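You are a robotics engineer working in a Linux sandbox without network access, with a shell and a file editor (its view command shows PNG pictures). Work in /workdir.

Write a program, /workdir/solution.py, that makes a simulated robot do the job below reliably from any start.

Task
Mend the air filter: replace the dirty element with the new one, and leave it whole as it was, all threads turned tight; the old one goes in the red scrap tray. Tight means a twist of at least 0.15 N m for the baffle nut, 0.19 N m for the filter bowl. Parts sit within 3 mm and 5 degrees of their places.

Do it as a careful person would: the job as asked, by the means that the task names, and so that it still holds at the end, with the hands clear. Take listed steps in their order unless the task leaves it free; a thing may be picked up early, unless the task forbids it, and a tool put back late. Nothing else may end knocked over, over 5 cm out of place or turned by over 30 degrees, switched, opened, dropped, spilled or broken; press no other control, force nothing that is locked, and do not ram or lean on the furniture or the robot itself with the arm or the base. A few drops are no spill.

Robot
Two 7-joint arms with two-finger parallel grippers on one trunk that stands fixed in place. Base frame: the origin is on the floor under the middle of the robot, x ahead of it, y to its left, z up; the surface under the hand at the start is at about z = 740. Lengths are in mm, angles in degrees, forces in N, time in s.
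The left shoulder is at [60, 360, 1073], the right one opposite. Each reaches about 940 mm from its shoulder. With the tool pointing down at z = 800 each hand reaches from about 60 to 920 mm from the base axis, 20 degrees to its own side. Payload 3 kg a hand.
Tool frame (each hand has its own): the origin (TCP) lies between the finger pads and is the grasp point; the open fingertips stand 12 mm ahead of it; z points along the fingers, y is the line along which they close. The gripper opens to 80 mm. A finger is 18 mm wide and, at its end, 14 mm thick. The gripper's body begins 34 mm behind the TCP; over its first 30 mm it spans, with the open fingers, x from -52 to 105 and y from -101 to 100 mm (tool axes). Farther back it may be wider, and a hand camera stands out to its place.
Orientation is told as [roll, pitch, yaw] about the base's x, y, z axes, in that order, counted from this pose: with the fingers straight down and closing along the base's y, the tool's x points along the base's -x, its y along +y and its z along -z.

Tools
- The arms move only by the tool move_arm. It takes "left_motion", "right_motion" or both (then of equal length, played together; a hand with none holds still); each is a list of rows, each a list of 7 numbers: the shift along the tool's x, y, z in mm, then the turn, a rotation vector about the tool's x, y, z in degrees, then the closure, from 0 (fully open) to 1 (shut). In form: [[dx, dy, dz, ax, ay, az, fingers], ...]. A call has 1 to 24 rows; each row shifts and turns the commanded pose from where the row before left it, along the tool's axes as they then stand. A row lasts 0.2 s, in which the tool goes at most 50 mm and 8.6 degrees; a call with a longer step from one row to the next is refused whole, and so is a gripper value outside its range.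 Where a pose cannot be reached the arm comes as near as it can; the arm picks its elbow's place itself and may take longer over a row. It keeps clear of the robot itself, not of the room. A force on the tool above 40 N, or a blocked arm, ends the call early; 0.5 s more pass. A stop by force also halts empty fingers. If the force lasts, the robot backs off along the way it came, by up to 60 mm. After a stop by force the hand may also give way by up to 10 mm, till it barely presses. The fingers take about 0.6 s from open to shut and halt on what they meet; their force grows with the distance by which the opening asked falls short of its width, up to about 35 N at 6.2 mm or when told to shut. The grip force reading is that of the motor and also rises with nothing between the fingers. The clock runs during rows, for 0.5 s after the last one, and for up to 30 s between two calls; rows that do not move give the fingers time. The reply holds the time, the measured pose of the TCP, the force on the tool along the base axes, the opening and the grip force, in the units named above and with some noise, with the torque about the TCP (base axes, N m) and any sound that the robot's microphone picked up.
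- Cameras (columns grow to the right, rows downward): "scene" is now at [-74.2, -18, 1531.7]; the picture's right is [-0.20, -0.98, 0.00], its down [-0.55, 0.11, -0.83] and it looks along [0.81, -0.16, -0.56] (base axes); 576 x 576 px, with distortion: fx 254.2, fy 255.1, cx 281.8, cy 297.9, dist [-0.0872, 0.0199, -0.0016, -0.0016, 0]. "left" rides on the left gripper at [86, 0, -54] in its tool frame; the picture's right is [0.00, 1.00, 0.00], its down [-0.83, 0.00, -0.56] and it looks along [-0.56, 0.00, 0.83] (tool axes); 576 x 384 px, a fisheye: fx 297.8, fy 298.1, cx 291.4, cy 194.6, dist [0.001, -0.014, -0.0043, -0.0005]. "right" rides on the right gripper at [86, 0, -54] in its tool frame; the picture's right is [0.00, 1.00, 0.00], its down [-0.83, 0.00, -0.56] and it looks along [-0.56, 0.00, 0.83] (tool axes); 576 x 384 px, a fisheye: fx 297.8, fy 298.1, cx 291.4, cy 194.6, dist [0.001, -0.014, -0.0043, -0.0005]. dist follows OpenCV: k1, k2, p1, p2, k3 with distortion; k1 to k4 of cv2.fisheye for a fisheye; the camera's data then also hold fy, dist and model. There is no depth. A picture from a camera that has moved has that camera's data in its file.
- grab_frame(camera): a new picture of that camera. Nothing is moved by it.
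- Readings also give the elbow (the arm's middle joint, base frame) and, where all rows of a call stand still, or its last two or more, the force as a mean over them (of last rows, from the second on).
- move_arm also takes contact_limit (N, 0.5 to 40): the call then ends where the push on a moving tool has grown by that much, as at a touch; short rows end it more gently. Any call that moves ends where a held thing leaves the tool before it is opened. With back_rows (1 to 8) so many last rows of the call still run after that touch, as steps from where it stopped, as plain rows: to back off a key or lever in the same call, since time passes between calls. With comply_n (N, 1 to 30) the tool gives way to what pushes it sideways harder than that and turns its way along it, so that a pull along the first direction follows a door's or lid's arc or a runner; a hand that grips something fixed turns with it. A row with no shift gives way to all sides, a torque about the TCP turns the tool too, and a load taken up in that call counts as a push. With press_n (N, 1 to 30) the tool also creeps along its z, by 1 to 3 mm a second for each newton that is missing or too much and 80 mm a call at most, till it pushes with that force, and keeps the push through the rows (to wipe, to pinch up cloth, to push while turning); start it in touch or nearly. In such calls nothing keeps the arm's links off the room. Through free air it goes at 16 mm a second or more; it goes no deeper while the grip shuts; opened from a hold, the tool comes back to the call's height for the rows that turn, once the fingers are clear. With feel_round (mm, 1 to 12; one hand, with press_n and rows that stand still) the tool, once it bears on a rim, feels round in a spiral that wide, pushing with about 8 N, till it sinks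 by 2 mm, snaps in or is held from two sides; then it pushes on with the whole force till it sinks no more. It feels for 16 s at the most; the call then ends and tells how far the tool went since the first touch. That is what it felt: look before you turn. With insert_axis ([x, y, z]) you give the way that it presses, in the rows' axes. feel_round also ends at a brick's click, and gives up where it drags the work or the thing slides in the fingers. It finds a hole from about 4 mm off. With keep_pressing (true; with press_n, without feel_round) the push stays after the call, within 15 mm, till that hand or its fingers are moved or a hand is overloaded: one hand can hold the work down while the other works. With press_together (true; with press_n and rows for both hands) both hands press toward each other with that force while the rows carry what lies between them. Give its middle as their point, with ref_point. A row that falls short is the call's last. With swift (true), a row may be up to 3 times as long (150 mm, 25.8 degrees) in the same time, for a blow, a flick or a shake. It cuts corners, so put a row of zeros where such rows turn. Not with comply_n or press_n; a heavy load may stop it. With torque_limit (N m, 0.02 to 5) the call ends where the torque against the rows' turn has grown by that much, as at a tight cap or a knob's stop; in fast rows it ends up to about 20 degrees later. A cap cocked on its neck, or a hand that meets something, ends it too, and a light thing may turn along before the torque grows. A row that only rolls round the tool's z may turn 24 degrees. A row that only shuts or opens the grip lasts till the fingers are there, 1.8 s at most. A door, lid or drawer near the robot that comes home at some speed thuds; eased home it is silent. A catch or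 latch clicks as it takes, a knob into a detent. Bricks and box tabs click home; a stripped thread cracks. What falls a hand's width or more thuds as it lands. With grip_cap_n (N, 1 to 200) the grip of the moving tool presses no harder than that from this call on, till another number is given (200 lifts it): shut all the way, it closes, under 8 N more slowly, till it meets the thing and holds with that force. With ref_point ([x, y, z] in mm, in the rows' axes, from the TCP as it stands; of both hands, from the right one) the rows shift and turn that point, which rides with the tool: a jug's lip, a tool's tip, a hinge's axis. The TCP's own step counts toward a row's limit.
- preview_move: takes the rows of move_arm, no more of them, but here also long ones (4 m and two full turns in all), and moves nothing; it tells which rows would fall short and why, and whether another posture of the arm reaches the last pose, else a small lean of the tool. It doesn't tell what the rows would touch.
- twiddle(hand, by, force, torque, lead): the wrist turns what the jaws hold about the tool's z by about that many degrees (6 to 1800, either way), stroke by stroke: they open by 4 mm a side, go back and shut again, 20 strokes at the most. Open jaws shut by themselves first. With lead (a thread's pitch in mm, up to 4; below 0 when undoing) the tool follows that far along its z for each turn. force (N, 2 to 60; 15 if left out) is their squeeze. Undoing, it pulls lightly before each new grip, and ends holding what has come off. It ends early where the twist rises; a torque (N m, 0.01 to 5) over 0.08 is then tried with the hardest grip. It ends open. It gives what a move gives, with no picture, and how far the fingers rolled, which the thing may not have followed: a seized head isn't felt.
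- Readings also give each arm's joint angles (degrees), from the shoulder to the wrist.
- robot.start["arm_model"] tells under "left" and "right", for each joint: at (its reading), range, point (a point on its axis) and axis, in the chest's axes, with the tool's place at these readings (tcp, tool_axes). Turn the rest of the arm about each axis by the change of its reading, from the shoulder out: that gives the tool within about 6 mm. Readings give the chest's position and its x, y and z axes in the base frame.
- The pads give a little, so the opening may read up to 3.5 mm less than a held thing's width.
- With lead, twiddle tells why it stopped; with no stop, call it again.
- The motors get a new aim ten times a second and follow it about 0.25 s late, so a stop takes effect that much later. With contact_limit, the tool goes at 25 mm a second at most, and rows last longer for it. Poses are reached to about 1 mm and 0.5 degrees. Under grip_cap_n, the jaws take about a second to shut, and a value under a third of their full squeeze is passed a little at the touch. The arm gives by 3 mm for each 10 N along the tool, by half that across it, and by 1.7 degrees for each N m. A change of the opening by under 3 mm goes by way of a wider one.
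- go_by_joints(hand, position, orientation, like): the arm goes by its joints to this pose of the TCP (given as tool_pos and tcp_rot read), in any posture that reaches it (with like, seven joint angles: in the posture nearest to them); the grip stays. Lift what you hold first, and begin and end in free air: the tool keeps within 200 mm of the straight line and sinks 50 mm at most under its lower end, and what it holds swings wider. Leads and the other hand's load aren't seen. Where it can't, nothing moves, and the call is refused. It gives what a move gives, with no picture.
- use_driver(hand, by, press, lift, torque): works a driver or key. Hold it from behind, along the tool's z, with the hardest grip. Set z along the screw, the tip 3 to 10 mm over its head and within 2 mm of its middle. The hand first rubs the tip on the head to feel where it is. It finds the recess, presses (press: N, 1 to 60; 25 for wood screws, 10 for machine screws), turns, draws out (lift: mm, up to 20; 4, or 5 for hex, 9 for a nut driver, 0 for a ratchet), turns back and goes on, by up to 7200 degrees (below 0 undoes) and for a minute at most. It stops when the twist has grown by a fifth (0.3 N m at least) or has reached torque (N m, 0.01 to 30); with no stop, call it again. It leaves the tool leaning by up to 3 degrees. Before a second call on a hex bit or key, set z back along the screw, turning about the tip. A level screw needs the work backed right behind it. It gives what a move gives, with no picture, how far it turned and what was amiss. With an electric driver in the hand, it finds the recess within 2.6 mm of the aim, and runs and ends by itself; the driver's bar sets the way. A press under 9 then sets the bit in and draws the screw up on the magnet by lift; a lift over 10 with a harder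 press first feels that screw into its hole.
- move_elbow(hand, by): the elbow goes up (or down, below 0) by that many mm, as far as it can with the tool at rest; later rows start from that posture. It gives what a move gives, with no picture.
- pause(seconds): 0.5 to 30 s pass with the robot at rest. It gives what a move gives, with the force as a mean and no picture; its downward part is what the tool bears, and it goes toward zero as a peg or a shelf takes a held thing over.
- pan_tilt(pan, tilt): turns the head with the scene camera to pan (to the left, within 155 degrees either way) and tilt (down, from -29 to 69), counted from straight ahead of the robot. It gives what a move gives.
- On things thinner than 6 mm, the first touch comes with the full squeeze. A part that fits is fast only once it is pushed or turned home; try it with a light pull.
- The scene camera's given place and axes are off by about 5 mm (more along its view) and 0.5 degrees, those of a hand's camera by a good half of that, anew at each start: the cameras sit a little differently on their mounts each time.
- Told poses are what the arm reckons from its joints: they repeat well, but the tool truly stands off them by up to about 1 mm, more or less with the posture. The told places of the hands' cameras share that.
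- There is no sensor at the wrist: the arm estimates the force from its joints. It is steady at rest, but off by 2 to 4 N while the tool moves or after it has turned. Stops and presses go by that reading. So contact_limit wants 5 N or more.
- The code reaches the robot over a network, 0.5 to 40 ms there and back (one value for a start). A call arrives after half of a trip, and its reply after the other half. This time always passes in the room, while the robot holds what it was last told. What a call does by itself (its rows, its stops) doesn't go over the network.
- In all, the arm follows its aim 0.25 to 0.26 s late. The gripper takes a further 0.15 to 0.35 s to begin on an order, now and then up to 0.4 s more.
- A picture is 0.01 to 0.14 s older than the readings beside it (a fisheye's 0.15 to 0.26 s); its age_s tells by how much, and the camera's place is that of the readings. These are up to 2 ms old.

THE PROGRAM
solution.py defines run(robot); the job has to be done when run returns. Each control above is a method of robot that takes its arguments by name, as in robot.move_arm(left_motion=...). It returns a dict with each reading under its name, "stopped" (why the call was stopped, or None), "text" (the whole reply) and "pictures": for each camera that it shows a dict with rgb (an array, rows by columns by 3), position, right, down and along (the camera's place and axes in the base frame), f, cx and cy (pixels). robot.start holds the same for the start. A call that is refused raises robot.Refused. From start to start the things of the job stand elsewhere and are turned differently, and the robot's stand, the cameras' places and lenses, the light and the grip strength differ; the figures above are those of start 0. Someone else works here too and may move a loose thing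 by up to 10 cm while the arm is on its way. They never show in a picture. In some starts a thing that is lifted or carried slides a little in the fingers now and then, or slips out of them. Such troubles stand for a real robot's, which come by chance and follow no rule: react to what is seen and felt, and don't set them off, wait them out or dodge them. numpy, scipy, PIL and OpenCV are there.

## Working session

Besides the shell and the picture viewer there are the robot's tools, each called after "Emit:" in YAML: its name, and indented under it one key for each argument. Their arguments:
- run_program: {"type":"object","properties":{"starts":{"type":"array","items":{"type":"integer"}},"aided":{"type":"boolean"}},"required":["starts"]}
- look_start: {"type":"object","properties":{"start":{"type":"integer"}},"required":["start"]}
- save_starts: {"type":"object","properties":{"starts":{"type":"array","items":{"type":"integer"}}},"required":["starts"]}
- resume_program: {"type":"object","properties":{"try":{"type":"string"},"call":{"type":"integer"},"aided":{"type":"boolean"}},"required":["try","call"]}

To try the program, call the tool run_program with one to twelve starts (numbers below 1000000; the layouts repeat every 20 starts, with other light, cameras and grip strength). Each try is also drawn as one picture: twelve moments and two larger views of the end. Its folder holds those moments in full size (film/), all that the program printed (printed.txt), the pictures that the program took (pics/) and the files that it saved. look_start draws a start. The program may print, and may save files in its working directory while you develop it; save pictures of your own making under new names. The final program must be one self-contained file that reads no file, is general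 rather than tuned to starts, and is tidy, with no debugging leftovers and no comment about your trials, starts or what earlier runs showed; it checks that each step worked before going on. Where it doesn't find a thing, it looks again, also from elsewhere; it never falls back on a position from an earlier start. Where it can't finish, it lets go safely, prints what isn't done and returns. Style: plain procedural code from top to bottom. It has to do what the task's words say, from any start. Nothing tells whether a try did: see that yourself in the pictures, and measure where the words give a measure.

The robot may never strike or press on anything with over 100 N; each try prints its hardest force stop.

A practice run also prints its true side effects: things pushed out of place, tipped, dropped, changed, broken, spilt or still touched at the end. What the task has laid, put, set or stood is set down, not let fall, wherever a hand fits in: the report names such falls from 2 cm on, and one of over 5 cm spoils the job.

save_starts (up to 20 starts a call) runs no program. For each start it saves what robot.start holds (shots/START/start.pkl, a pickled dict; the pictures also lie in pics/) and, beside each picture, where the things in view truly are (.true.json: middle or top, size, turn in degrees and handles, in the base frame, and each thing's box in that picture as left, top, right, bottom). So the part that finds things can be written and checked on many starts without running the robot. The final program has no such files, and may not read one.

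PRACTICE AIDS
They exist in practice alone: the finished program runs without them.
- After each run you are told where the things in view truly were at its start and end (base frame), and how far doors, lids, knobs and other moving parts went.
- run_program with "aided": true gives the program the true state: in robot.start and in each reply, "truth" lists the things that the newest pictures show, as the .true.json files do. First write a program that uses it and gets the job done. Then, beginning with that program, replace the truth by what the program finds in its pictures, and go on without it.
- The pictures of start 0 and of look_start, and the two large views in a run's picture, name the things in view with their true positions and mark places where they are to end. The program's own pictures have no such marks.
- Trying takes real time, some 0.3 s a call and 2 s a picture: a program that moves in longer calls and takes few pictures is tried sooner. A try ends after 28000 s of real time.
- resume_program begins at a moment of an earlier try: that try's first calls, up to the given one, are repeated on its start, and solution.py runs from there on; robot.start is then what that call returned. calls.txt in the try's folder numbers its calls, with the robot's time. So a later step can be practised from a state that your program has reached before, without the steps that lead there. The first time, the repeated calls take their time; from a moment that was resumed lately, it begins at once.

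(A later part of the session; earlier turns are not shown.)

```bash
cd /workdir; cat > tr.py <<'E'
import json,glob
def truth(i):
    d={}
    for f in sorted(glob.glob(f'/workdir/shots/{i}/pics/*.true.json')):
        for x in json.load(open(f))['things']:
            if 'centre' in x: d.setdefault(x['name'],x)
    return d
E
python3 -c "
from tr import *
names=set()
for i in range(20):
    d=truth(i); names|=set(d)
    print(i,*[(n[:5],[int(a) for a in d[n]['centre']],int(d[n]['yaw'])) for n in ['filter head','new element','white spares tray','red scrap tray','leaflet'] if n in d])
print(names)
for n in ['filter head','new element','white spares tray','red scrap tray','leaflet','baffle nut','filter bowl']:
    print(n,{tuple(truth(i)[n]['size']) for i in range(20) if n in truth(i)})
"
python3 -c "
from PIL import Image
a=Image.open('shots/0/pics/000_left.png').rotate(180).resize((1728,1152),Image.LANCZOS);a.save('pics/a.png')
a=Image.open('shots/0/pics/000_scene.png').crop((150,250,350,410)).resize((1400,1120),Image.LANCZOS);a.save('pics/b.png')
"
```

```text
0 ('filte', [653, -40, 795], -90) ('new e', [623, 138, 758], -90) ('white', [632, 248, 747], -87) ('red s', [626, -281, 752], -70) ('leafl', [888, 11, 873], -89)
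1 ('filte', [653, 60, 795], -90) ('new e', [600, 409, 758], -154) ('white', [638, 262, 747], -64) ('red s', [665, -178, 752], -123) ('leafl', [887, 37, 873], -84)
2 ('filte', [603, 10, 795], -90) ('new e', [646, 321, 758], 92) ('white', [586, 284, 747], -67) ('red s', [594, -219, 752], -93) ('leafl', [843, 50, 873], -78)
3 ('filte', [603, 110, 795], -90) ('new e', [422, 283, 758], -123) ('white', [611, 359, 747], -97) ('red s', [568, -187, 752], -78) ('leafl', [807, 102, 873], -95)
4 ('filte', [603, -40, 795], -90) ('new e', [437, 86, 758], 17) ('white', [612, 242, 747], -101) ('red s', [606, -305, 752], -80) ('leafl', [813, 12, 873], -87)
5 ('filte', [653, 60, 795], -90) ('new e', [671, 180, 758], -59) ('white', [666, 335, 747], -86) ('red s', [608, -148, 752], -82)
6 ('filte', [603, 60, 795], -90) ('new e', [517, 157, 758], 9) ('white', [622, 321, 747], -90) ('red s', [570, -193, 752], -89) ('leafl', [818, 118, 873], -93)
7 ('filte', [603, 60, 795], -90) ('new e', [406, 256, 758], -128) ('white', [621, 267, 747], -88) ('red s', [605, -195, 752], -105) ('leafl', [811, 73, 873], -87)
8 ('filte', [703, 10, 795], -90) ('new e', [699, 128, 758], 136) ('white', [678, 273, 747], -79) ('red s', [722, -262, 752], -72)
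9 ('filte', [603, -90, 795], -90) ('new e', [726, 193, 758], 107) ('white', [593, 169, 747], -96) ('red s', [599, -332, 752], -76) ('leafl', [807, -60, 873], -94)
10 ('filte', [603, -40, 795], -90) ('new e', [448, 116, 758], -115) ('white', [631, 220, 747], -86) ('red s', [579, -244, 752], -81) ('leafl', [841, -98, 873], -85)
11 ('filte', [753, 60, 795], -90) ('new e', [687, 171, 758], 129) ('white', [732, 345, 747], -70) ('red s', [725, -196, 752], -109)
12 ('filte', [753, 110, 795], -90) ('new e', [638, 194, 758], 109) ('white', [763, 381, 747], -121) ('red s', [708, -173, 752], -80)
13 ('filte', [703, 10, 795], -90) ('new e', [490, 167, 758], -96) ('white', [752, 270, 747], -107) ('red s', [683, -213, 752], -64)
14 ('filte', [653, -90, 795], -90) ('new e', [650, 50, 758], 118) ('white', [634, 183, 747], -81) ('red s', [605, -314, 752], -105)
15 ('filte', [603, -90, 795], -90) ('new e', [523, 26, 758], 82) ('white', [580, 192, 747], -77) ('red s', [583, -372, 752], -78) ('leafl', [844, -109, 873], -89)
16 ('filte', [753, -90, 795], -90) ('new e', [658, 45, 758], 166) ('white', [753, 180, 747], -87) ('red s', [719, -336, 752], -112)
17 ('filte', [653, 10, 795], -90) ('new e', [666, 257, 763], -89) ('white', [650, 222, 747], -76) ('red s', [655, -206, 752], -83)
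18 ('filte', [653, -90, 795], -90) ('new e', [634, 190, 763], -112) ('white', [654, 167, 747], -93) ('red s', [618, -371, 752], -64) ('leafl', [867, -67, 873], -81)
19 ('filte', [703, -90, 795], -90) ('new e', [587, 155, 758], 152) ('white', [707, 182, 747], -93) ('red s', [672, -368, 752], -79) ('leafl', [922, -39, 873], -101)
{'white spares tray', 'leaflet', 'orange t-shirt', 'baffle nut', 'dirty element', 'shirt basket', 'new element', 'folded blue t-shirt', 'blue t-shirt', 'filter head', 'filter bowl', 'red scrap tray'}
filter head {(140.0, 110.0, 111.0)}
new element {(26.0, 26.0, 36.0)}
white spares tray {(110.0, 110.0, 14.0)}
red scrap tray {(110.0, 130.0, 25.0)}
leaflet {(420.0, 193.0, 265.0)}
baffle nut {(32.0, 32.0, 16.0)}
filter bowl {(52.0, 52.0, 93.0)}
```

View /workdir/pics/a.png

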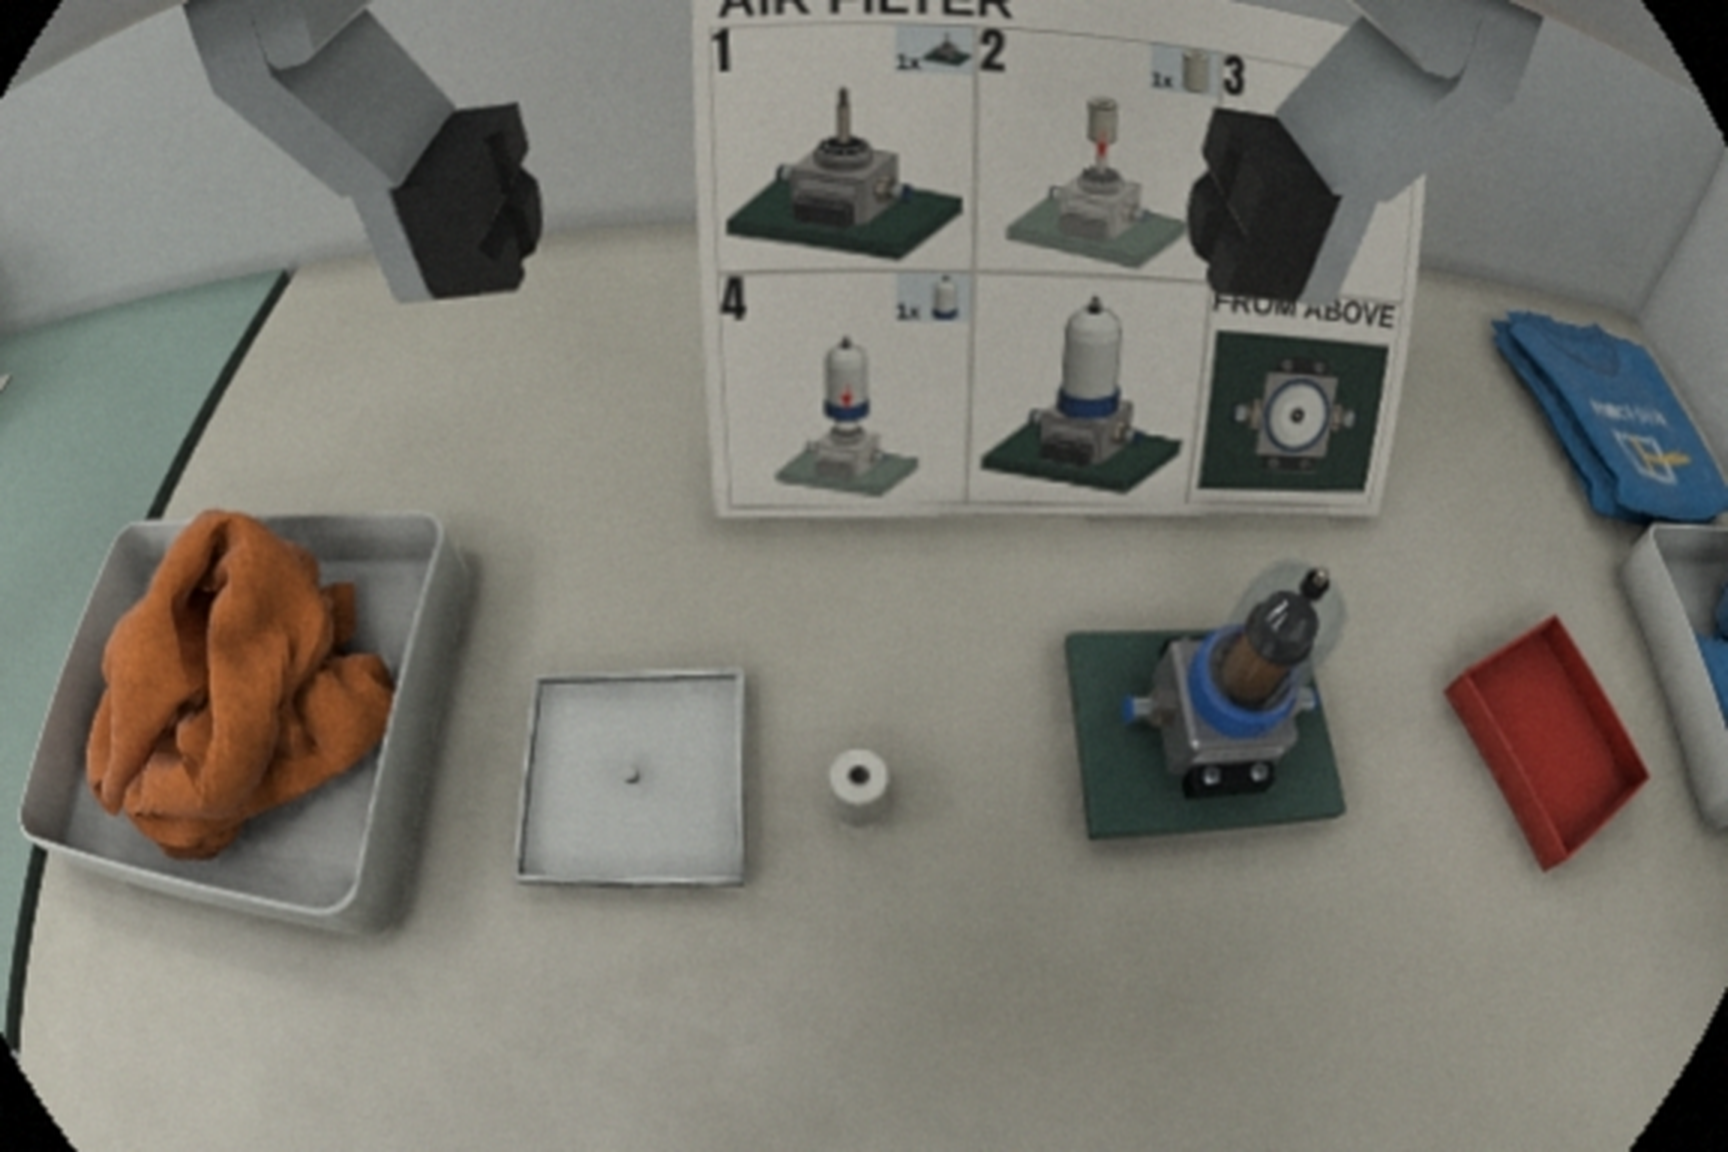

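```bash
cd /workdir; python3 -c "
from PIL import Image,ImageDraw
W=Image.new('RGB',(4*480,5*320))
for i in range(20):
    a=Image.open(f'shots/{i}/pics/000_left.png').rotate(180).resize((480,320),Image.LANCZOS)
    ImageDraw.Draw(a).text((3,3),str(i),fill='yellow')
    W.paste(a,(i%4*480,i//4*320))
W.save('pics/a.png')
W=Image.new('RGB',(5*380,4*380))
for i in range(20):
    a=Image.open(f'shots/{i}/pics/000_scene.png').resize((380,380),Image.LANCZOS)
    ImageDraw.Draw(a).text((3,3),str(i),fill='yellow')
    W.paste(a,(i%5*380,i//5*380))
W.save('pics/b.png')
"
```

```text
(no output)
```

View /workdir/pics/a.png

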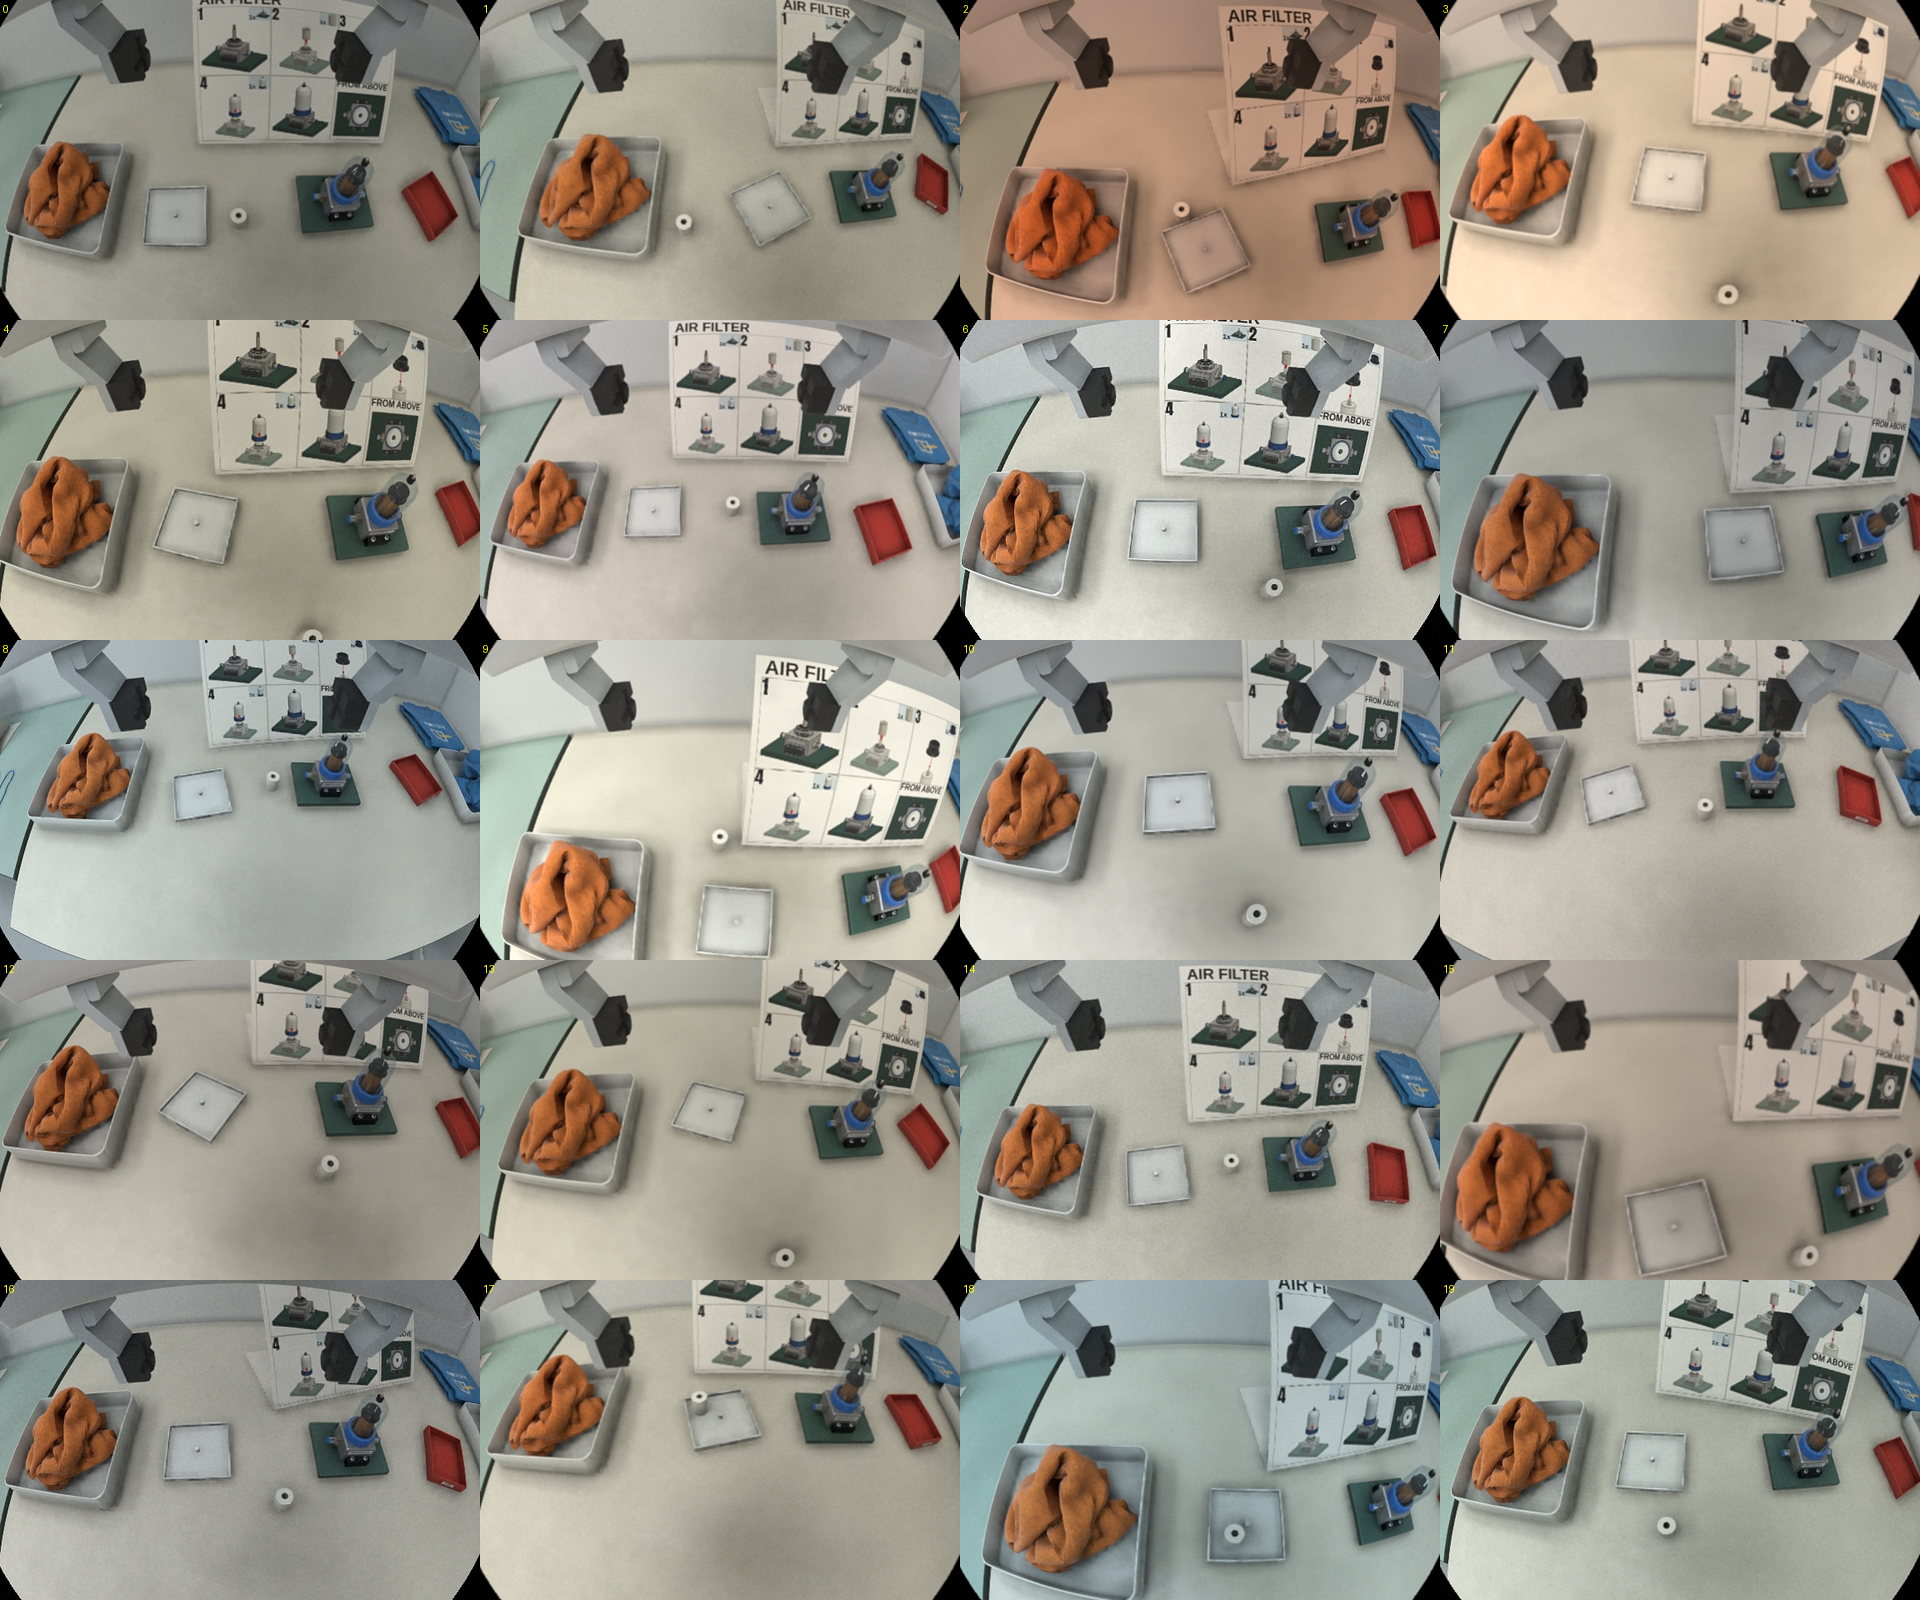

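View /workdir/pics/b.png

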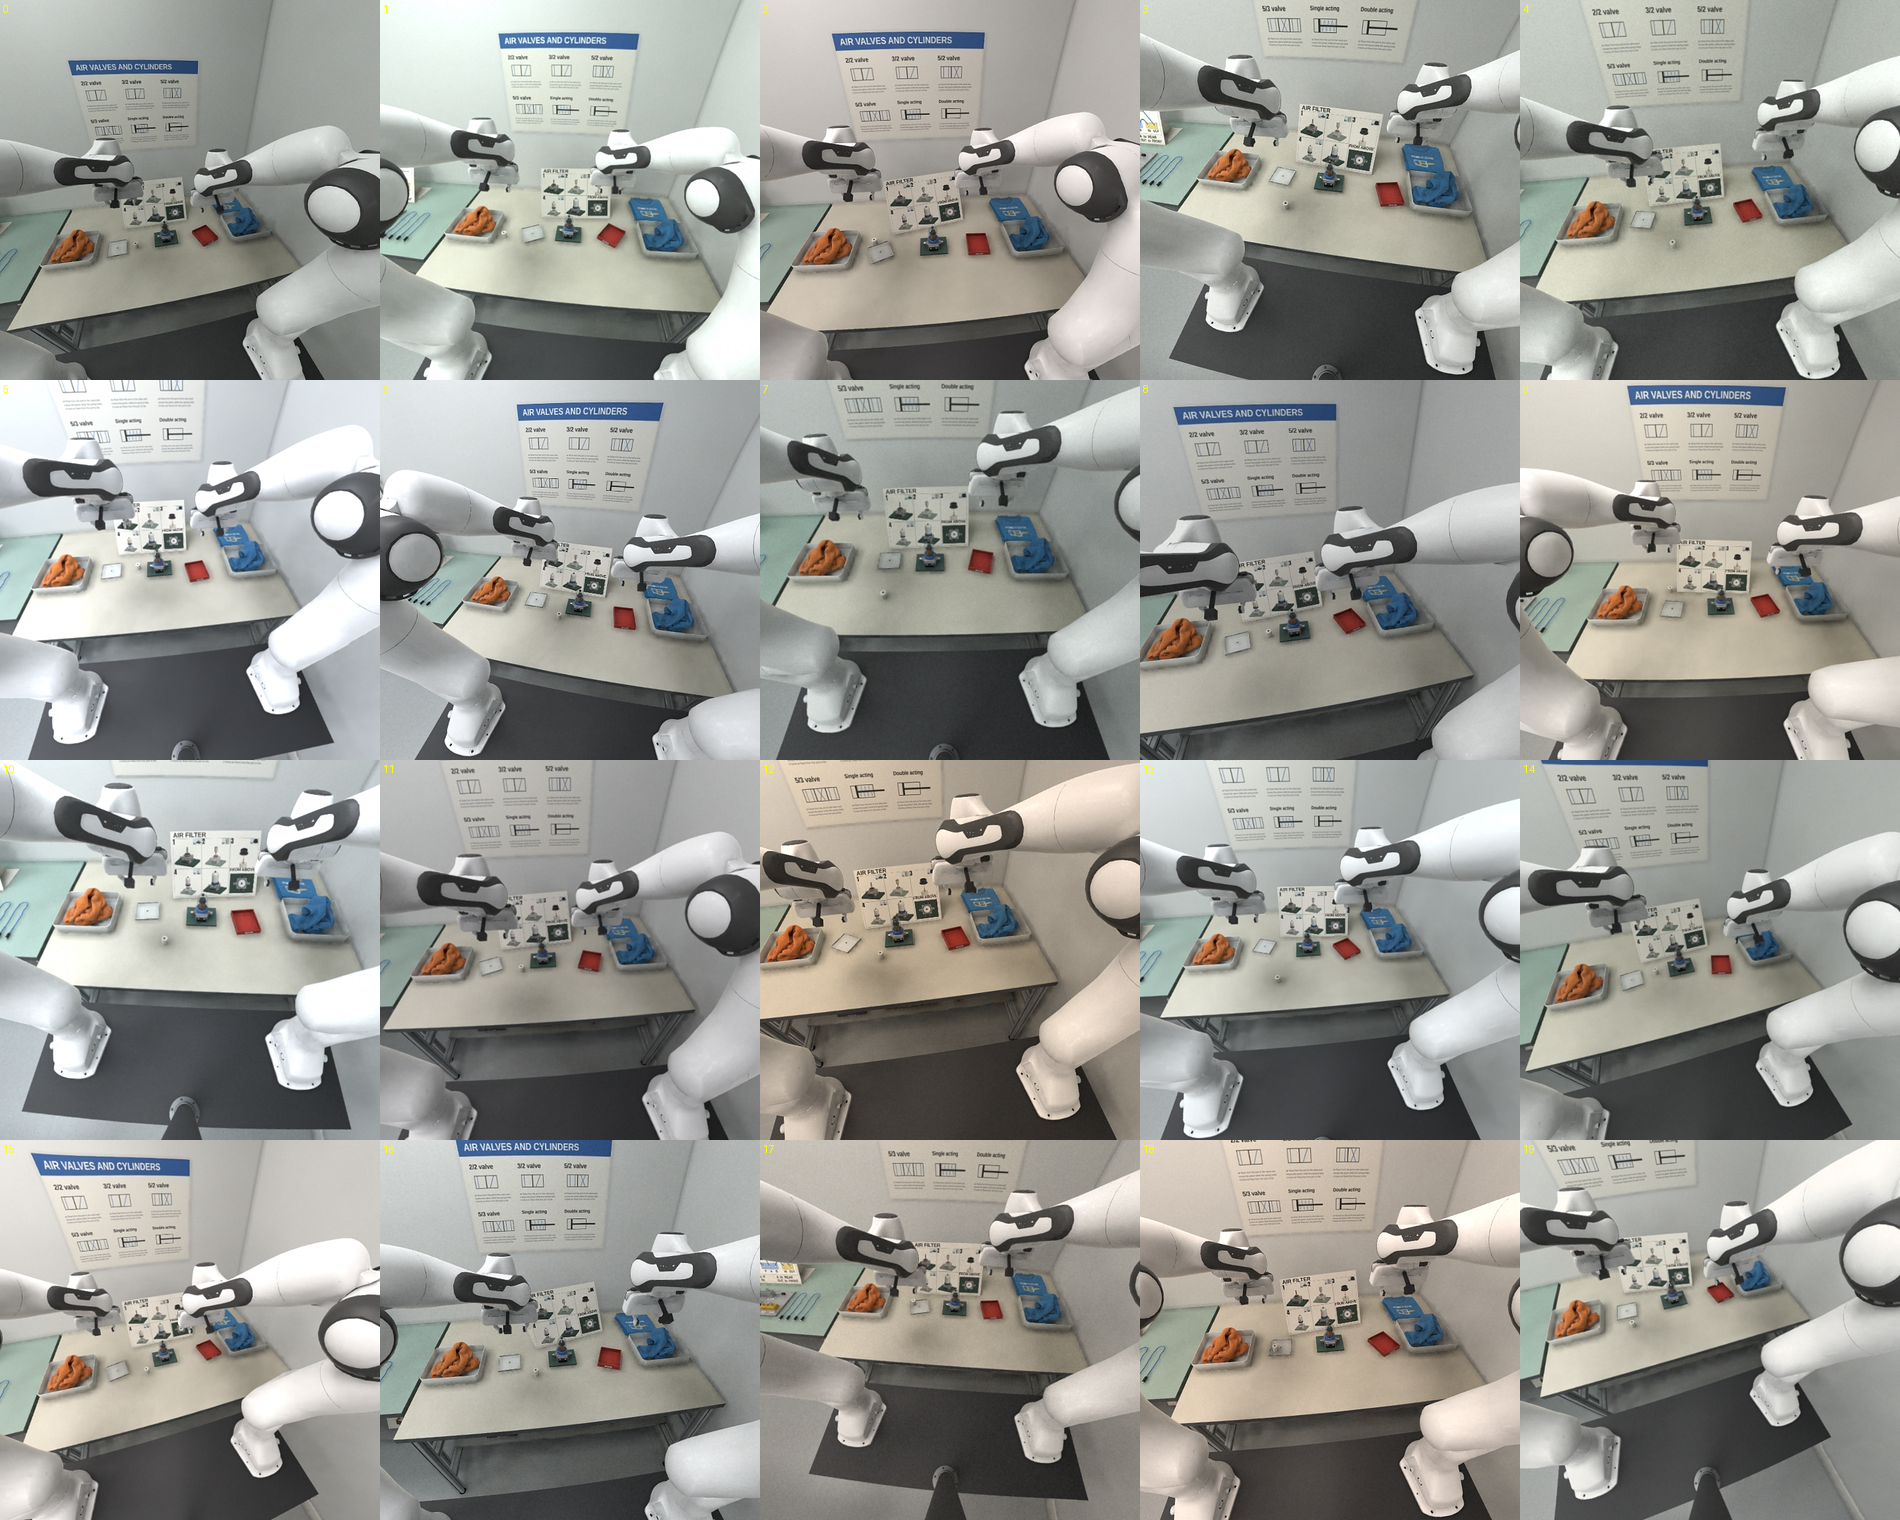

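```bash
cd /workdir; cat > lib0.py <<'E'
import numpy as np, cv2, pickle
from scipy.spatial.transform import Rotation as Rot
DOWN=np.diag([-1.,1.,-1.])
S={}
def note(r,tag=''):
    S['r']=r
    return r
def pose(h):
    r=S['r']
    return np.array(r[h+'_tool_pos'],float), Rot.from_euler('xyz',r[h+'_tcp_rot'],degrees=True).as_matrix()@DOWN
def ori(yaw=0,pitch=0,roll=0):
    return Rot.from_euler('xyz',[roll,pitch,yaw],degrees=True).as_matrix()@DOWN
def show(h,tag):
    r=S['r']
    extra=[l for l in r['text'].split('\n') if not l.startswith(('left_','right_','chest','head','clock','truth'))]
    print(tag,'t',r['clock'],r[h+'_tool_pos'],r[h+'_tcp_rot'],'F',r[h+'_wrist_force'],'T',r[h+'_wrist_torque'],'w',r[h+'_grip_width'],r[h+'_finger_force'],'j7',r[h+'_joint angles'][6],'stop',r['stopped'],extra)
def go(robot,h,p=None,R=None,g=None,step=40,**kw):
    p0,R0=pose(h)
    p=p0 if p is None else np.array(p,float)
    R=R0 if R is None else R
    if g is not None: S[h]=g
    g=S.get(h,0)
    rv=Rot.from_matrix(R0.T@R).as_rotvec()
    n=max(1,int(np.ceil(max(np.linalg.norm(p-p0)/step,np.degrees(np.linalg.norm(rv))/8))))
    rows=[];Rc=R0
    for i in range(n):
        rows.append([*map(float,Rc.T@(p-p0)/n),*map(float,np.degrees(rv)/n),float(g)])
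        Rc=Rc@Rot.from_rotvec(rv/n).as_matrix()
    for i in range(0,n,24):
        r=note(robot.move_arm(**{h+'_motion':rows[i:i+24]},**kw))
        if r['stopped']: break
    return r
def still(robot,h,n=3,g=None,**kw):
    if g is not None: S[h]=g
    return note(robot.move_arm(**{h+'_motion':[[0,0,0,0,0,0,S.get(h,0)]]*n},**kw))
def tru(r):
    t=r.get('truth') or []
    if isinstance(t,dict): t=t.get('things',t)
    return {x['name']:x for x in t if 'centre' in x}
def ptru(r,names=('filter bowl','baffle nut','dirty element','new element')):
    d=tru(r)
    for n in names:
        if n in d: print('    ',n,d[n]['centre'],d[n]['yaw'],d[n]['tilt'],d[n]['foot_top_z'])
E
cat lib0.py > solution.py; cat >> solution.py <<'E'
def run(robot):
    note(robot.start)
    print([m for m in dir(robot) if not m.startswith('_')])
    T=tru(robot.start)
    c=np.array(T['filter bowl']['centre'])
    go(robot,'left',[500,330,1050]); show('left','away'); print(S['r'].keys(), S['r']['pictures'].keys())
    h='right'
    go(robot,h,[c[0]-60,c[1],1000],ori()); show(h,'a')
    robot.grab_frame(camera=h)
    go(robot,h,[c[0]-70,c[1],860],ori()); show(h,'b')
    robot.grab_frame(camera=h)
    go(robot,h,[c[0]-70,c[1],860],ori(0,-30)); show(h,'b')
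    robot.grab_frame(camera=h)
    go(robot,h,[c[0]-70,c[1],930],ori()); show(h,'c')
    go(robot,h,[c[0],c[1],930],ori()); show(h,'d')
    r=robot.grab_frame(camera=h); print(r.keys()); print(r['text'])
    go(robot,h,[c[0],c[1],858],ori(),step=20); show(h,'e')
    robot.grab_frame(camera=h)
    still(robot,h,1,g=1); show(h,'shut')
    r=robot.grab_frame(camera=h); ptru(r)
    for k in range(8):
        note(robot.twiddle(hand=h,by=-180,force=30,lead=-2,torque=0.6)); show(h,'tw')
        r=robot.grab_frame(camera=h); ptru(r)
        if 'come off' in S['r']['text'] or 'came off' in S['r']['text']: break
E
```

```text
(no output)
```

Emit:
run_program:
  starts: [0]
  aided: true

```text
start 0: the program ran to its end; ended at 166 s after 30 calls; force stops 0; side effects: none; picture: runs/002_start0/film.png
truly, at the start (base frame, mm): new element middle [623.0, 138.0, 758.0], turned -90.0 degrees; baffle nut middle [653.0, -40.0, 851.0], turned -90.0 degrees; filter bowl middle [653.0, -40.0, 839.0], turned -90.0 degrees; dirty element middle [653.0, -40.0, 825.0], turned -90.0 degrees; red scrap tray top [626.0, -281.0, 745.0], turned -70.0 degrees; red scrap tray middle [626.0, -281.0, 752.0], turned -70.0 degrees; white spares tray middle [632.0, 248.0, 747.0], turned -87.0 degrees; filter head middle [653.0, -40.0, 795.0], turned -90.0 degrees; blue t-shirt middle [652.0, -569.0, 780.0], its own corners (two of the hem, then the upper outer ends) [[696.0, -628.0, 745.0], [648.0, -592.0, 745.0], [659.0, -470.0, 745.0], [735.0, -608.0, 745.0]], the middle of its top edge [645.0, -544.0, 801.0], 17% lying open; leaflet middle [888.0, 11.0, 873.0], turned -89.0 degrees; shirt basket middle [650.0, -565.0, 765.0], turned -90.0 degrees
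truly, at the end (base frame, mm): new element middle [623.0, 138.0, 758.0], turned -90.0 degrees; baffle nut middle [653.0, -42.0, 851.0], turned -71.0 degrees; filter bowl middle [653.0, -42.0, 843.0], turned -72.0 degrees; dirty element middle [653.0, -42.0, 825.0], turned -71.0 degrees; red scrap tray top [626.0, -281.0, 745.0], turned -70.0 degrees; filter head middle [653.0, -42.0, 795.0], turned -71.0 degrees; leaflet middle [888.0, 11.0, 873.0], turned -89.0 degrees; red scrap tray middle [626.0, -281.0, 752.0], turned -70.0 degrees; white spares tray middle [632.0, 248.0, 747.0], turned -87.0 degrees; orange t-shirt middle [652.0, 491.0, 780.0], its own corners (two of the hem, then the upper outer ends) [[696.0, 432.0, 745.0], [648.0, 468.0, 745.0], [659.0, 590.0, 745.0], [735.0, 452.0, 745.0]], the middle of its top edge [645.0, 516.0, 801.0], 17% lying open; shirt basket middle [650.0, 495.0, 765.0], turned -90.0 degrees

tw t 104.2 [652.9, -39.0, 863.7] [0.2, -0.1, -119.5] F [-1.7, 1.8, 1.9] T [0.1, -0.41, 0.34] w 71.6 0.0 j7 -189.1 stop None ['fingers rolled: -180.0', 'strokes: 3']
     filter bowl [653.0, -40.0, 843.0] -90.0 0 [796.0, 889.0]
     baffle nut [653.0, -40.0, 851.0] -90.0 0 [843.0, 859.0]
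     dirty element [653.0, -40.0, 825.0] -90.0 0 [807.0, 843.0]
     new element [623.0, 138.0, 758.0] -90.0 0 [740.0, 776.0]
tw t 126.9 [652.5, -38.8, 863.6] [0.0, 0.3, 74.2] F [-0.6, -0.4, 1.0] T [0.23, -0.19, 0.12] w 72.2 0.2 j7 -37.3 stop the twist at the wrist rose to the torque asked for ['fingers rolled: -2.0', 'strokes: 2', 'stopped: the twist at the wrist rose to the torque asked for']
     filter bowl [653.0, -41.0, 843.0] -86.0 0 [796.0, 889.0]
     baffle nut [653.0, -41.0, 851.0] -85.0 0 [843.0, 859.0]
     dirty element [653.0, -41.0, 825.0] -85.0 0 [807.0, 843.0]
     new element [623.0, 138.0, 758.0] -90.0 0 [740.0, 776.0]
tw t 140.2 [652.1, -38.3, 863.4] [0.1, 0.4, 83.8] F [-1.4, 0.5, 2.2] T [-0.03, -0.25, 0.23] w 71.2 0.1 j7 -45.9 stop the twist at the wrist rose to the torque asked for ['fingers rolled: -2.0', 'strokes: 2', 'stopped: the twist at the wrist rose to the torque asked for']
     filter bowl [652.0, -41.0, 843.0] -82.0 0 [796.0, 889.0]
     baffle nut [652.0, -41.0, 851.0] -81.0 0 [843.0, 859.0]
     dirty element [652.0, -41.0, 825.0] -81.0 0 [807.0, 843.0]
     new element [623.0, 138.0, 758.0] -90.0 0 [740.0, 776.0]
tw t 153.5 [651.8, -38.6, 863.2] [0.0, 0.6, 100.1] F [-2.3, 1.8, 0.9] T [0.01, -0.32, 0.25] w 71.4 0.0 j7 -60.5 stop the twist at the wrist rose to the torque asked for ['fingers rolled: -17.0', 'strokes: 2', 'stopped: the twist at the wrist rose to the torque asked for']
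     filter bowl [652.0, -42.0, 843.0] -75.0 0 [796.0, 889.0]
     baffle nut [652.0, -42.0, 851.0] -75.0 0 [843.0, 859.0]
     dirty element [652.0, -42.0, 825.0] -75.0 0 [807.0, 843.0]
     new element [623.0, 138.0, 758.0] -90.0 0 [740.0, 776.0]
tw t 166.3 [651.1, -37.9, 862.9] [0.0, 0.8, 112.3] F [-2.2, 0.7, 4.5] T [0.27, -0.28, 0.31] w 71.4 0.1 j7 -71.3 stop the twist at the wrist rose to the torque asked for ['fingers rolled: -8.0', 'strokes: 2', 'stopped: the twist at the wrist rose to the torque asked for']
     filter bowl [653.0, -42.0, 843.0] -72.0 0 [796.0, 889.0]
     baffle nut [653.0, -42.0, 851.0] -71.0 0 [843.0, 859.0]
     dirty element [653.0, -42.0, 825.0] -71.0 0 [807.0, 843.0]
     new element [623.0, 138.0, 758.0] -90.0 0 [740.0, 776.0]
```

```bash
cd /workdir; cat runs/002_start0/printed.txt | grep -v "new element\|dirty element\|baffle nut" | cut -c1-330; ls runs/002_start0 runs/002_start0/pics; cat runs/002_start0/calls.txt | cut -c1-200
```

```text
['Refused', 'start']
away t 1.8 [499.9, 329.6, 1049.8] [-0.1, -0.1, -0.1] F [1.0, -1.2, 1.4] T [0.23, 0.04, 0.14] w 80.0 0.0 j7 5.3 stop None ["left joints allow a turn about the tool's z of: [260.0, -120.0]"]
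dict_keys(['stopped', 'text', 'clock', 'left_tool_pos', 'left_tcp_rot', 'left_wrist_force', 'left_wrist_torque', 'left_grip_width', 'left_finger_force', 'left_joint angles', 'left_elbow', 'right_tool_pos', 'right_tcp_rot', 'right_wrist_force', 'right_wrist_torque', 'right_grip_width', 'right_finger_force', 'right_joint angles', 
a t 3.5 [593.1, -40.2, 1000.0] [-0.2, 0.1, 0.1] F [-0.8, -4.3, 0.8] T [0.55, -0.19, -0.14] w 80.0 0.0 j7 34.3 stop None ["right joints allow a turn about the tool's z of: [90.0, -270.0]"]
b t 5.0 [582.7, -39.0, 859.6] [0.1, 0.0, 0.2] F [-0.2, -1.7, -0.3] T [0.33, -0.09, -0.08] w 80.0 0.0 j7 37.5 stop None ["right joints allow a turn about the tool's z of: [120.0, -280.0]"]
b t 6.4 [582.7, -41.1, 860.7] [0.4, -30.0, -0.3] F [-2.0, -2.8, 1.2] T [0.3, -0.3, -0.06] w 80.0 0.0 j7 83.7 stop None ["right joints allow a turn about the tool's z of: [130.0, -300.0]"]
c t 7.9 [583.2, -38.7, 929.7] [-0.1, -0.2, 0.0] F [-0.1, -2.9, 0.6] T [0.34, -0.32, 0.04] w 80.0 0.1 j7 35.2 stop None ["right joints allow a turn about the tool's z of: [90.0, -270.0]"]
d t 8.8 [653.2, -41.7, 929.5] [-0.1, 0.3, 0.0] F [-1.7, -3.0, 1.5] T [0.35, -0.3, -0.02] w 80.0 0.1 j7 31.6 stop None ["right joints allow a turn about the tool's z of: [120.0, -260.0]"]
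dict_keys(['stopped', 'text', 'taken', 'truth', 'pictures'])
taken
e t 10.2 [653.1, -40.1, 857.9] [-0.1, 0.2, 0.0] F [-1.5, -1.1, 2.0] T [0.23, -0.32, -0.1] w 80.0 0.1 j7 32.5 stop None ["right joints allow a turn about the tool's z of: [120.0, -270.0]"]
shut t 11.9 [653.7, -39.1, 858.9] [-0.1, 0.0, 0.0] F [-0.9, -3.0, 2.5] T [0.32, -0.27, 0.15] w 47.7 35.0 j7 32.6 stop None ["right joints allow a turn about the tool's z of: [120.0, -270.0]"]
     filter bowl [653.0, -40.0, 839.0] -90.0 0 [792.0, 885.0]
tw t 23.2 [652.2, -39.0, 860.2] [-0.2, 0.1, 180.0] F [-2.8, 0.2, 2.9] T [0.1, -0.27, 0.19] w 71.6 0.0 j7 -131.4 stop None ['fingers rolled: -180.0', 'strokes: 2']
     filter bowl [653.0, -40.0, 840.0] 90.0 0 [793.0, 886.0]
tw t 43.0 [652.7, -38.9, 861.5] [-0.3, 0.0, -119.8] F [-3.1, 3.2, 2.3] T [-0.19, -0.3, 0.2] w 71.6 0.0 j7 -188.0 stop None ['fingers rolled: -180.0', 'strokes: 2']
     filter bowl [653.0, -40.0, 841.0] -90.0 0 [794.0, 887.0]
tw t 73.2 [653.2, -38.6, 862.4] [0.2, -0.3, -119.8] F [-3.1, 1.9, 1.9] T [-0.12, -0.51, 0.18] w 71.6 0.1 j7 -188.3 stop None ['fingers rolled: -180.0', 'strokes: 3']
     filter bowl [653.0, -40.0, 842.0] 90.0 0 [795.0, 888.0]
tw t 104.2 [652.9, -39.0, 863.7] [0.2, -0.1, -119.5] F [-1.7, 1.8, 1.9] T [0.1, -0.41, 0.34] w 71.6 0.0 j7 -189.1 stop None ['fingers rolled: -180.0', 'strokes: 3']
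     filter bowl [653.0, -40.0, 843.0] -90.0 0 [796.0, 889.0]
tw t 126.9 [652.5, -38.8, 863.6] [0.0, 0.3, 74.2] F [-0.6, -0.4, 1.0] T [0.23, -0.19, 0.12] w 72.2 0.2 j7 -37.3 stop the twist at the wrist rose to the torque asked for ['fingers rolled: -2.0', 'strokes: 2', 'stopped: the twist at the wrist rose to the torque asked for']
     filter bowl [653.0, -41.0, 843.0] -86.0 0 [796.0, 889.0]
tw t 140.2 [652.1, -38.3, 863.4] [0.1, 0.4, 83.8] F [-1.4, 0.5, 2.2] T [-0.03, -0.25, 0.23] w 71.2 0.1 j7 -45.9 stop the twist at the wrist rose to the torque asked for ['fingers rolled: -2.0', 'strokes: 2', 'stopped: the twist at the wrist rose to the torque asked for']
     filter bowl [652.0, -41.0, 843.0] -82.0 0 [796.0, 889.0]
tw t 153.5 [651.8, -38.6, 863.2] [0.0, 0.6, 100.1] F [-2.3, 1.8, 0.9] T [0.01, -0.32, 0.25] w 71.4 0.0 j7 -60.5 stop the twist at the wrist rose to the torque asked for ['fingers rolled: -17.0', 'strokes: 2', 'stopped: the twist at the wrist rose to the torque asked for']
     filter bowl [652.0, -42.0, 843.0] -75.0 0 [796.0, 889.0]
tw t 166.3 [651.1, -37.9, 862.9] [0.0, 0.8, 112.3] F [-2.2, 0.7, 4.5] T [0.27, -0.28, 0.31] w 71.4 0.1 j7 -71.3 stop the twist at the wrist rose to the torque asked for ['fingers rolled: -8.0', 'strokes: 2', 'stopped: the twist at the wrist rose to the torque asked for']
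     filter bowl [653.0, -42.0, 843.0] -72.0 0 [796.0, 889.0]
runs/002_start0:
calls.txt
film
film.png
pics
printed.txt
solution.py

runs/002_start0/pics:
000_left.json
000_left.png
000_right.json
000_right.png
000_scene.json
000_scene.png
003_right.json
003_right.png
006_right.json
006_right.png
008_right.json
008_right.png
011_right.json
011_right.png
014_right.json
014_right.png
016_right.json
016_right.png
019_right.json
019_right.png
022_right.json
022_right.png
025_right.json
025_right.png
028_right.json
028_right.png
031_right.json
031_right.png
034_right.json
034_right.png
037_right.json
037_right.png
040_right.json
040_right.png
1 1.8 s move_arm
2 3.5 s move_arm
3 3.5 s grab_frame
4 5.0 s move_arm
5 5.0 s grab_frame
6 6.4 s move_arm
7 6.4 s grab_frame
8 7.9 s move_arm
9 8.8 s move_arm
10 8.9 s grab_frame
11 10.2 s move_arm
12 10.2 s grab_frame
13 11.9 s move_arm
14 11.9 s grab_frame
15 23.2 s twiddle
16 23.3 s grab_frame
17 43.0 s twiddle
18 43.0 s grab_frame
19 73.2 s twiddle
20 73.3 s grab_frame
21 104.2 s twiddle
22 104.2 s grab_frame
23 126.9 s twiddle
24 127.0 s grab_frame
25 140.2 s twiddle
26 140.3 s grab_frame
27 153.5 s twiddle
28 153.5 s grab_frame
29 166.3 s twiddle
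30 166.3 s grab_frame
```

View /workdir/runs/002_start0/film.png

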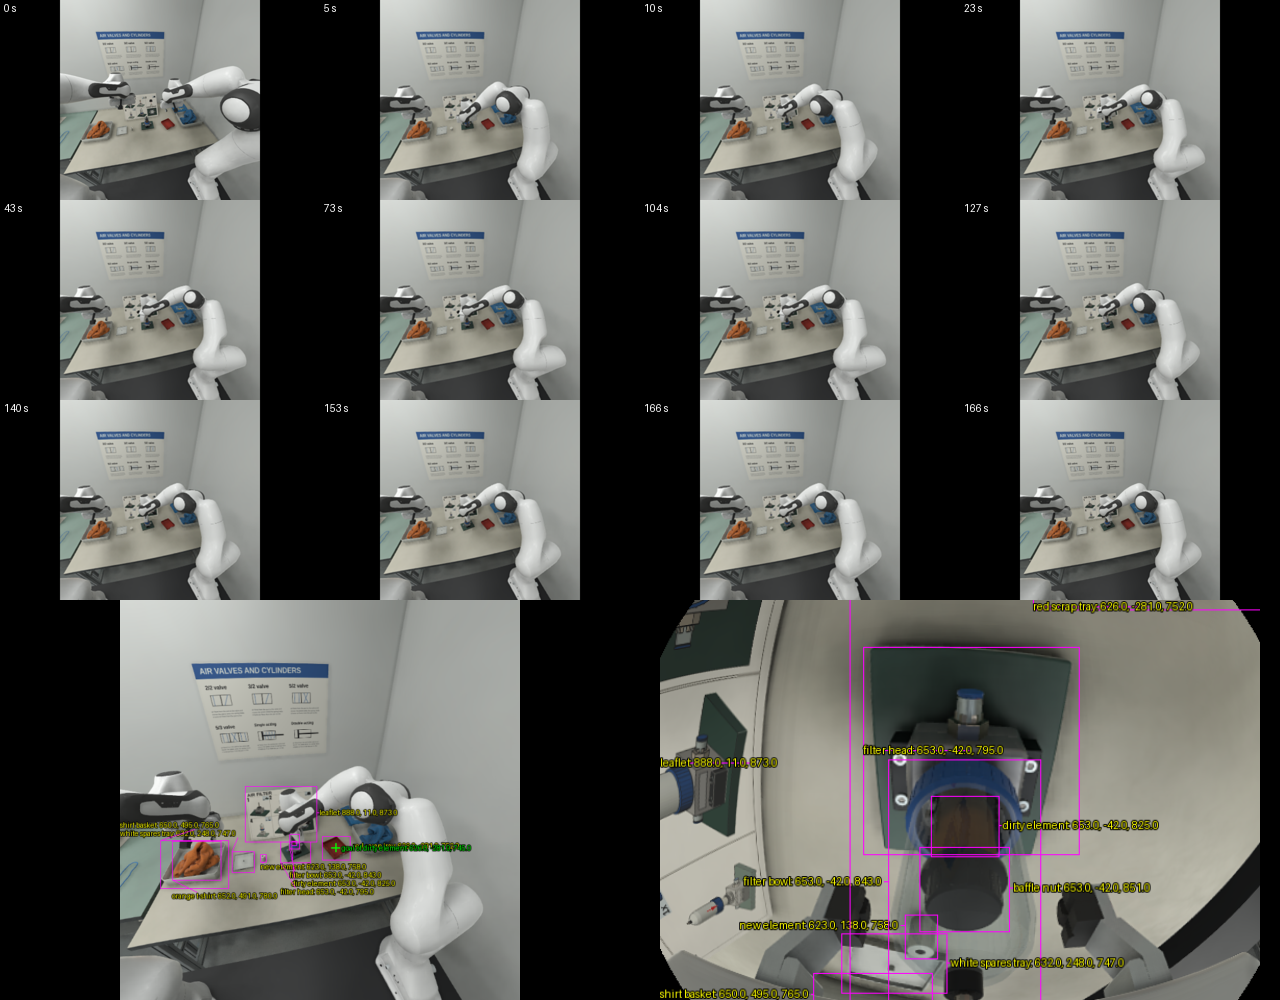

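```bash
cd /workdir; cat > mont.py <<'E'
import sys
from PIL import Image,ImageDraw
# usage: mont.py out cols scale files...
out,cols,sc=sys.argv[1],int(sys.argv[2]),float(sys.argv[3]); fs=sys.argv[4:]
w,h=int(576*sc),int(384*sc)
W=Image.new('RGB',(cols*w,((len(fs)+cols-1)//cols)*h))
for i,f in enumerate(fs):
    a=Image.open(f).convert('RGB')
    if a.size==(576,384): a=a.rotate(180).resize((w,h),Image.LANCZOS)
    else: a.thumbnail((w,h))
    ImageDraw.Draw(a).text((3,3),f.replace('runs/','').replace('pics/',''),fill='yellow')
    W.paste(a,(i%cols*w,i//cols*h))
W.save(out)
E
python3 mont.py pics/a.png 2 1.5 runs/002_start0/pics/0{03,06,08,11,14,28}_right.png
```

```text
(no output)
```

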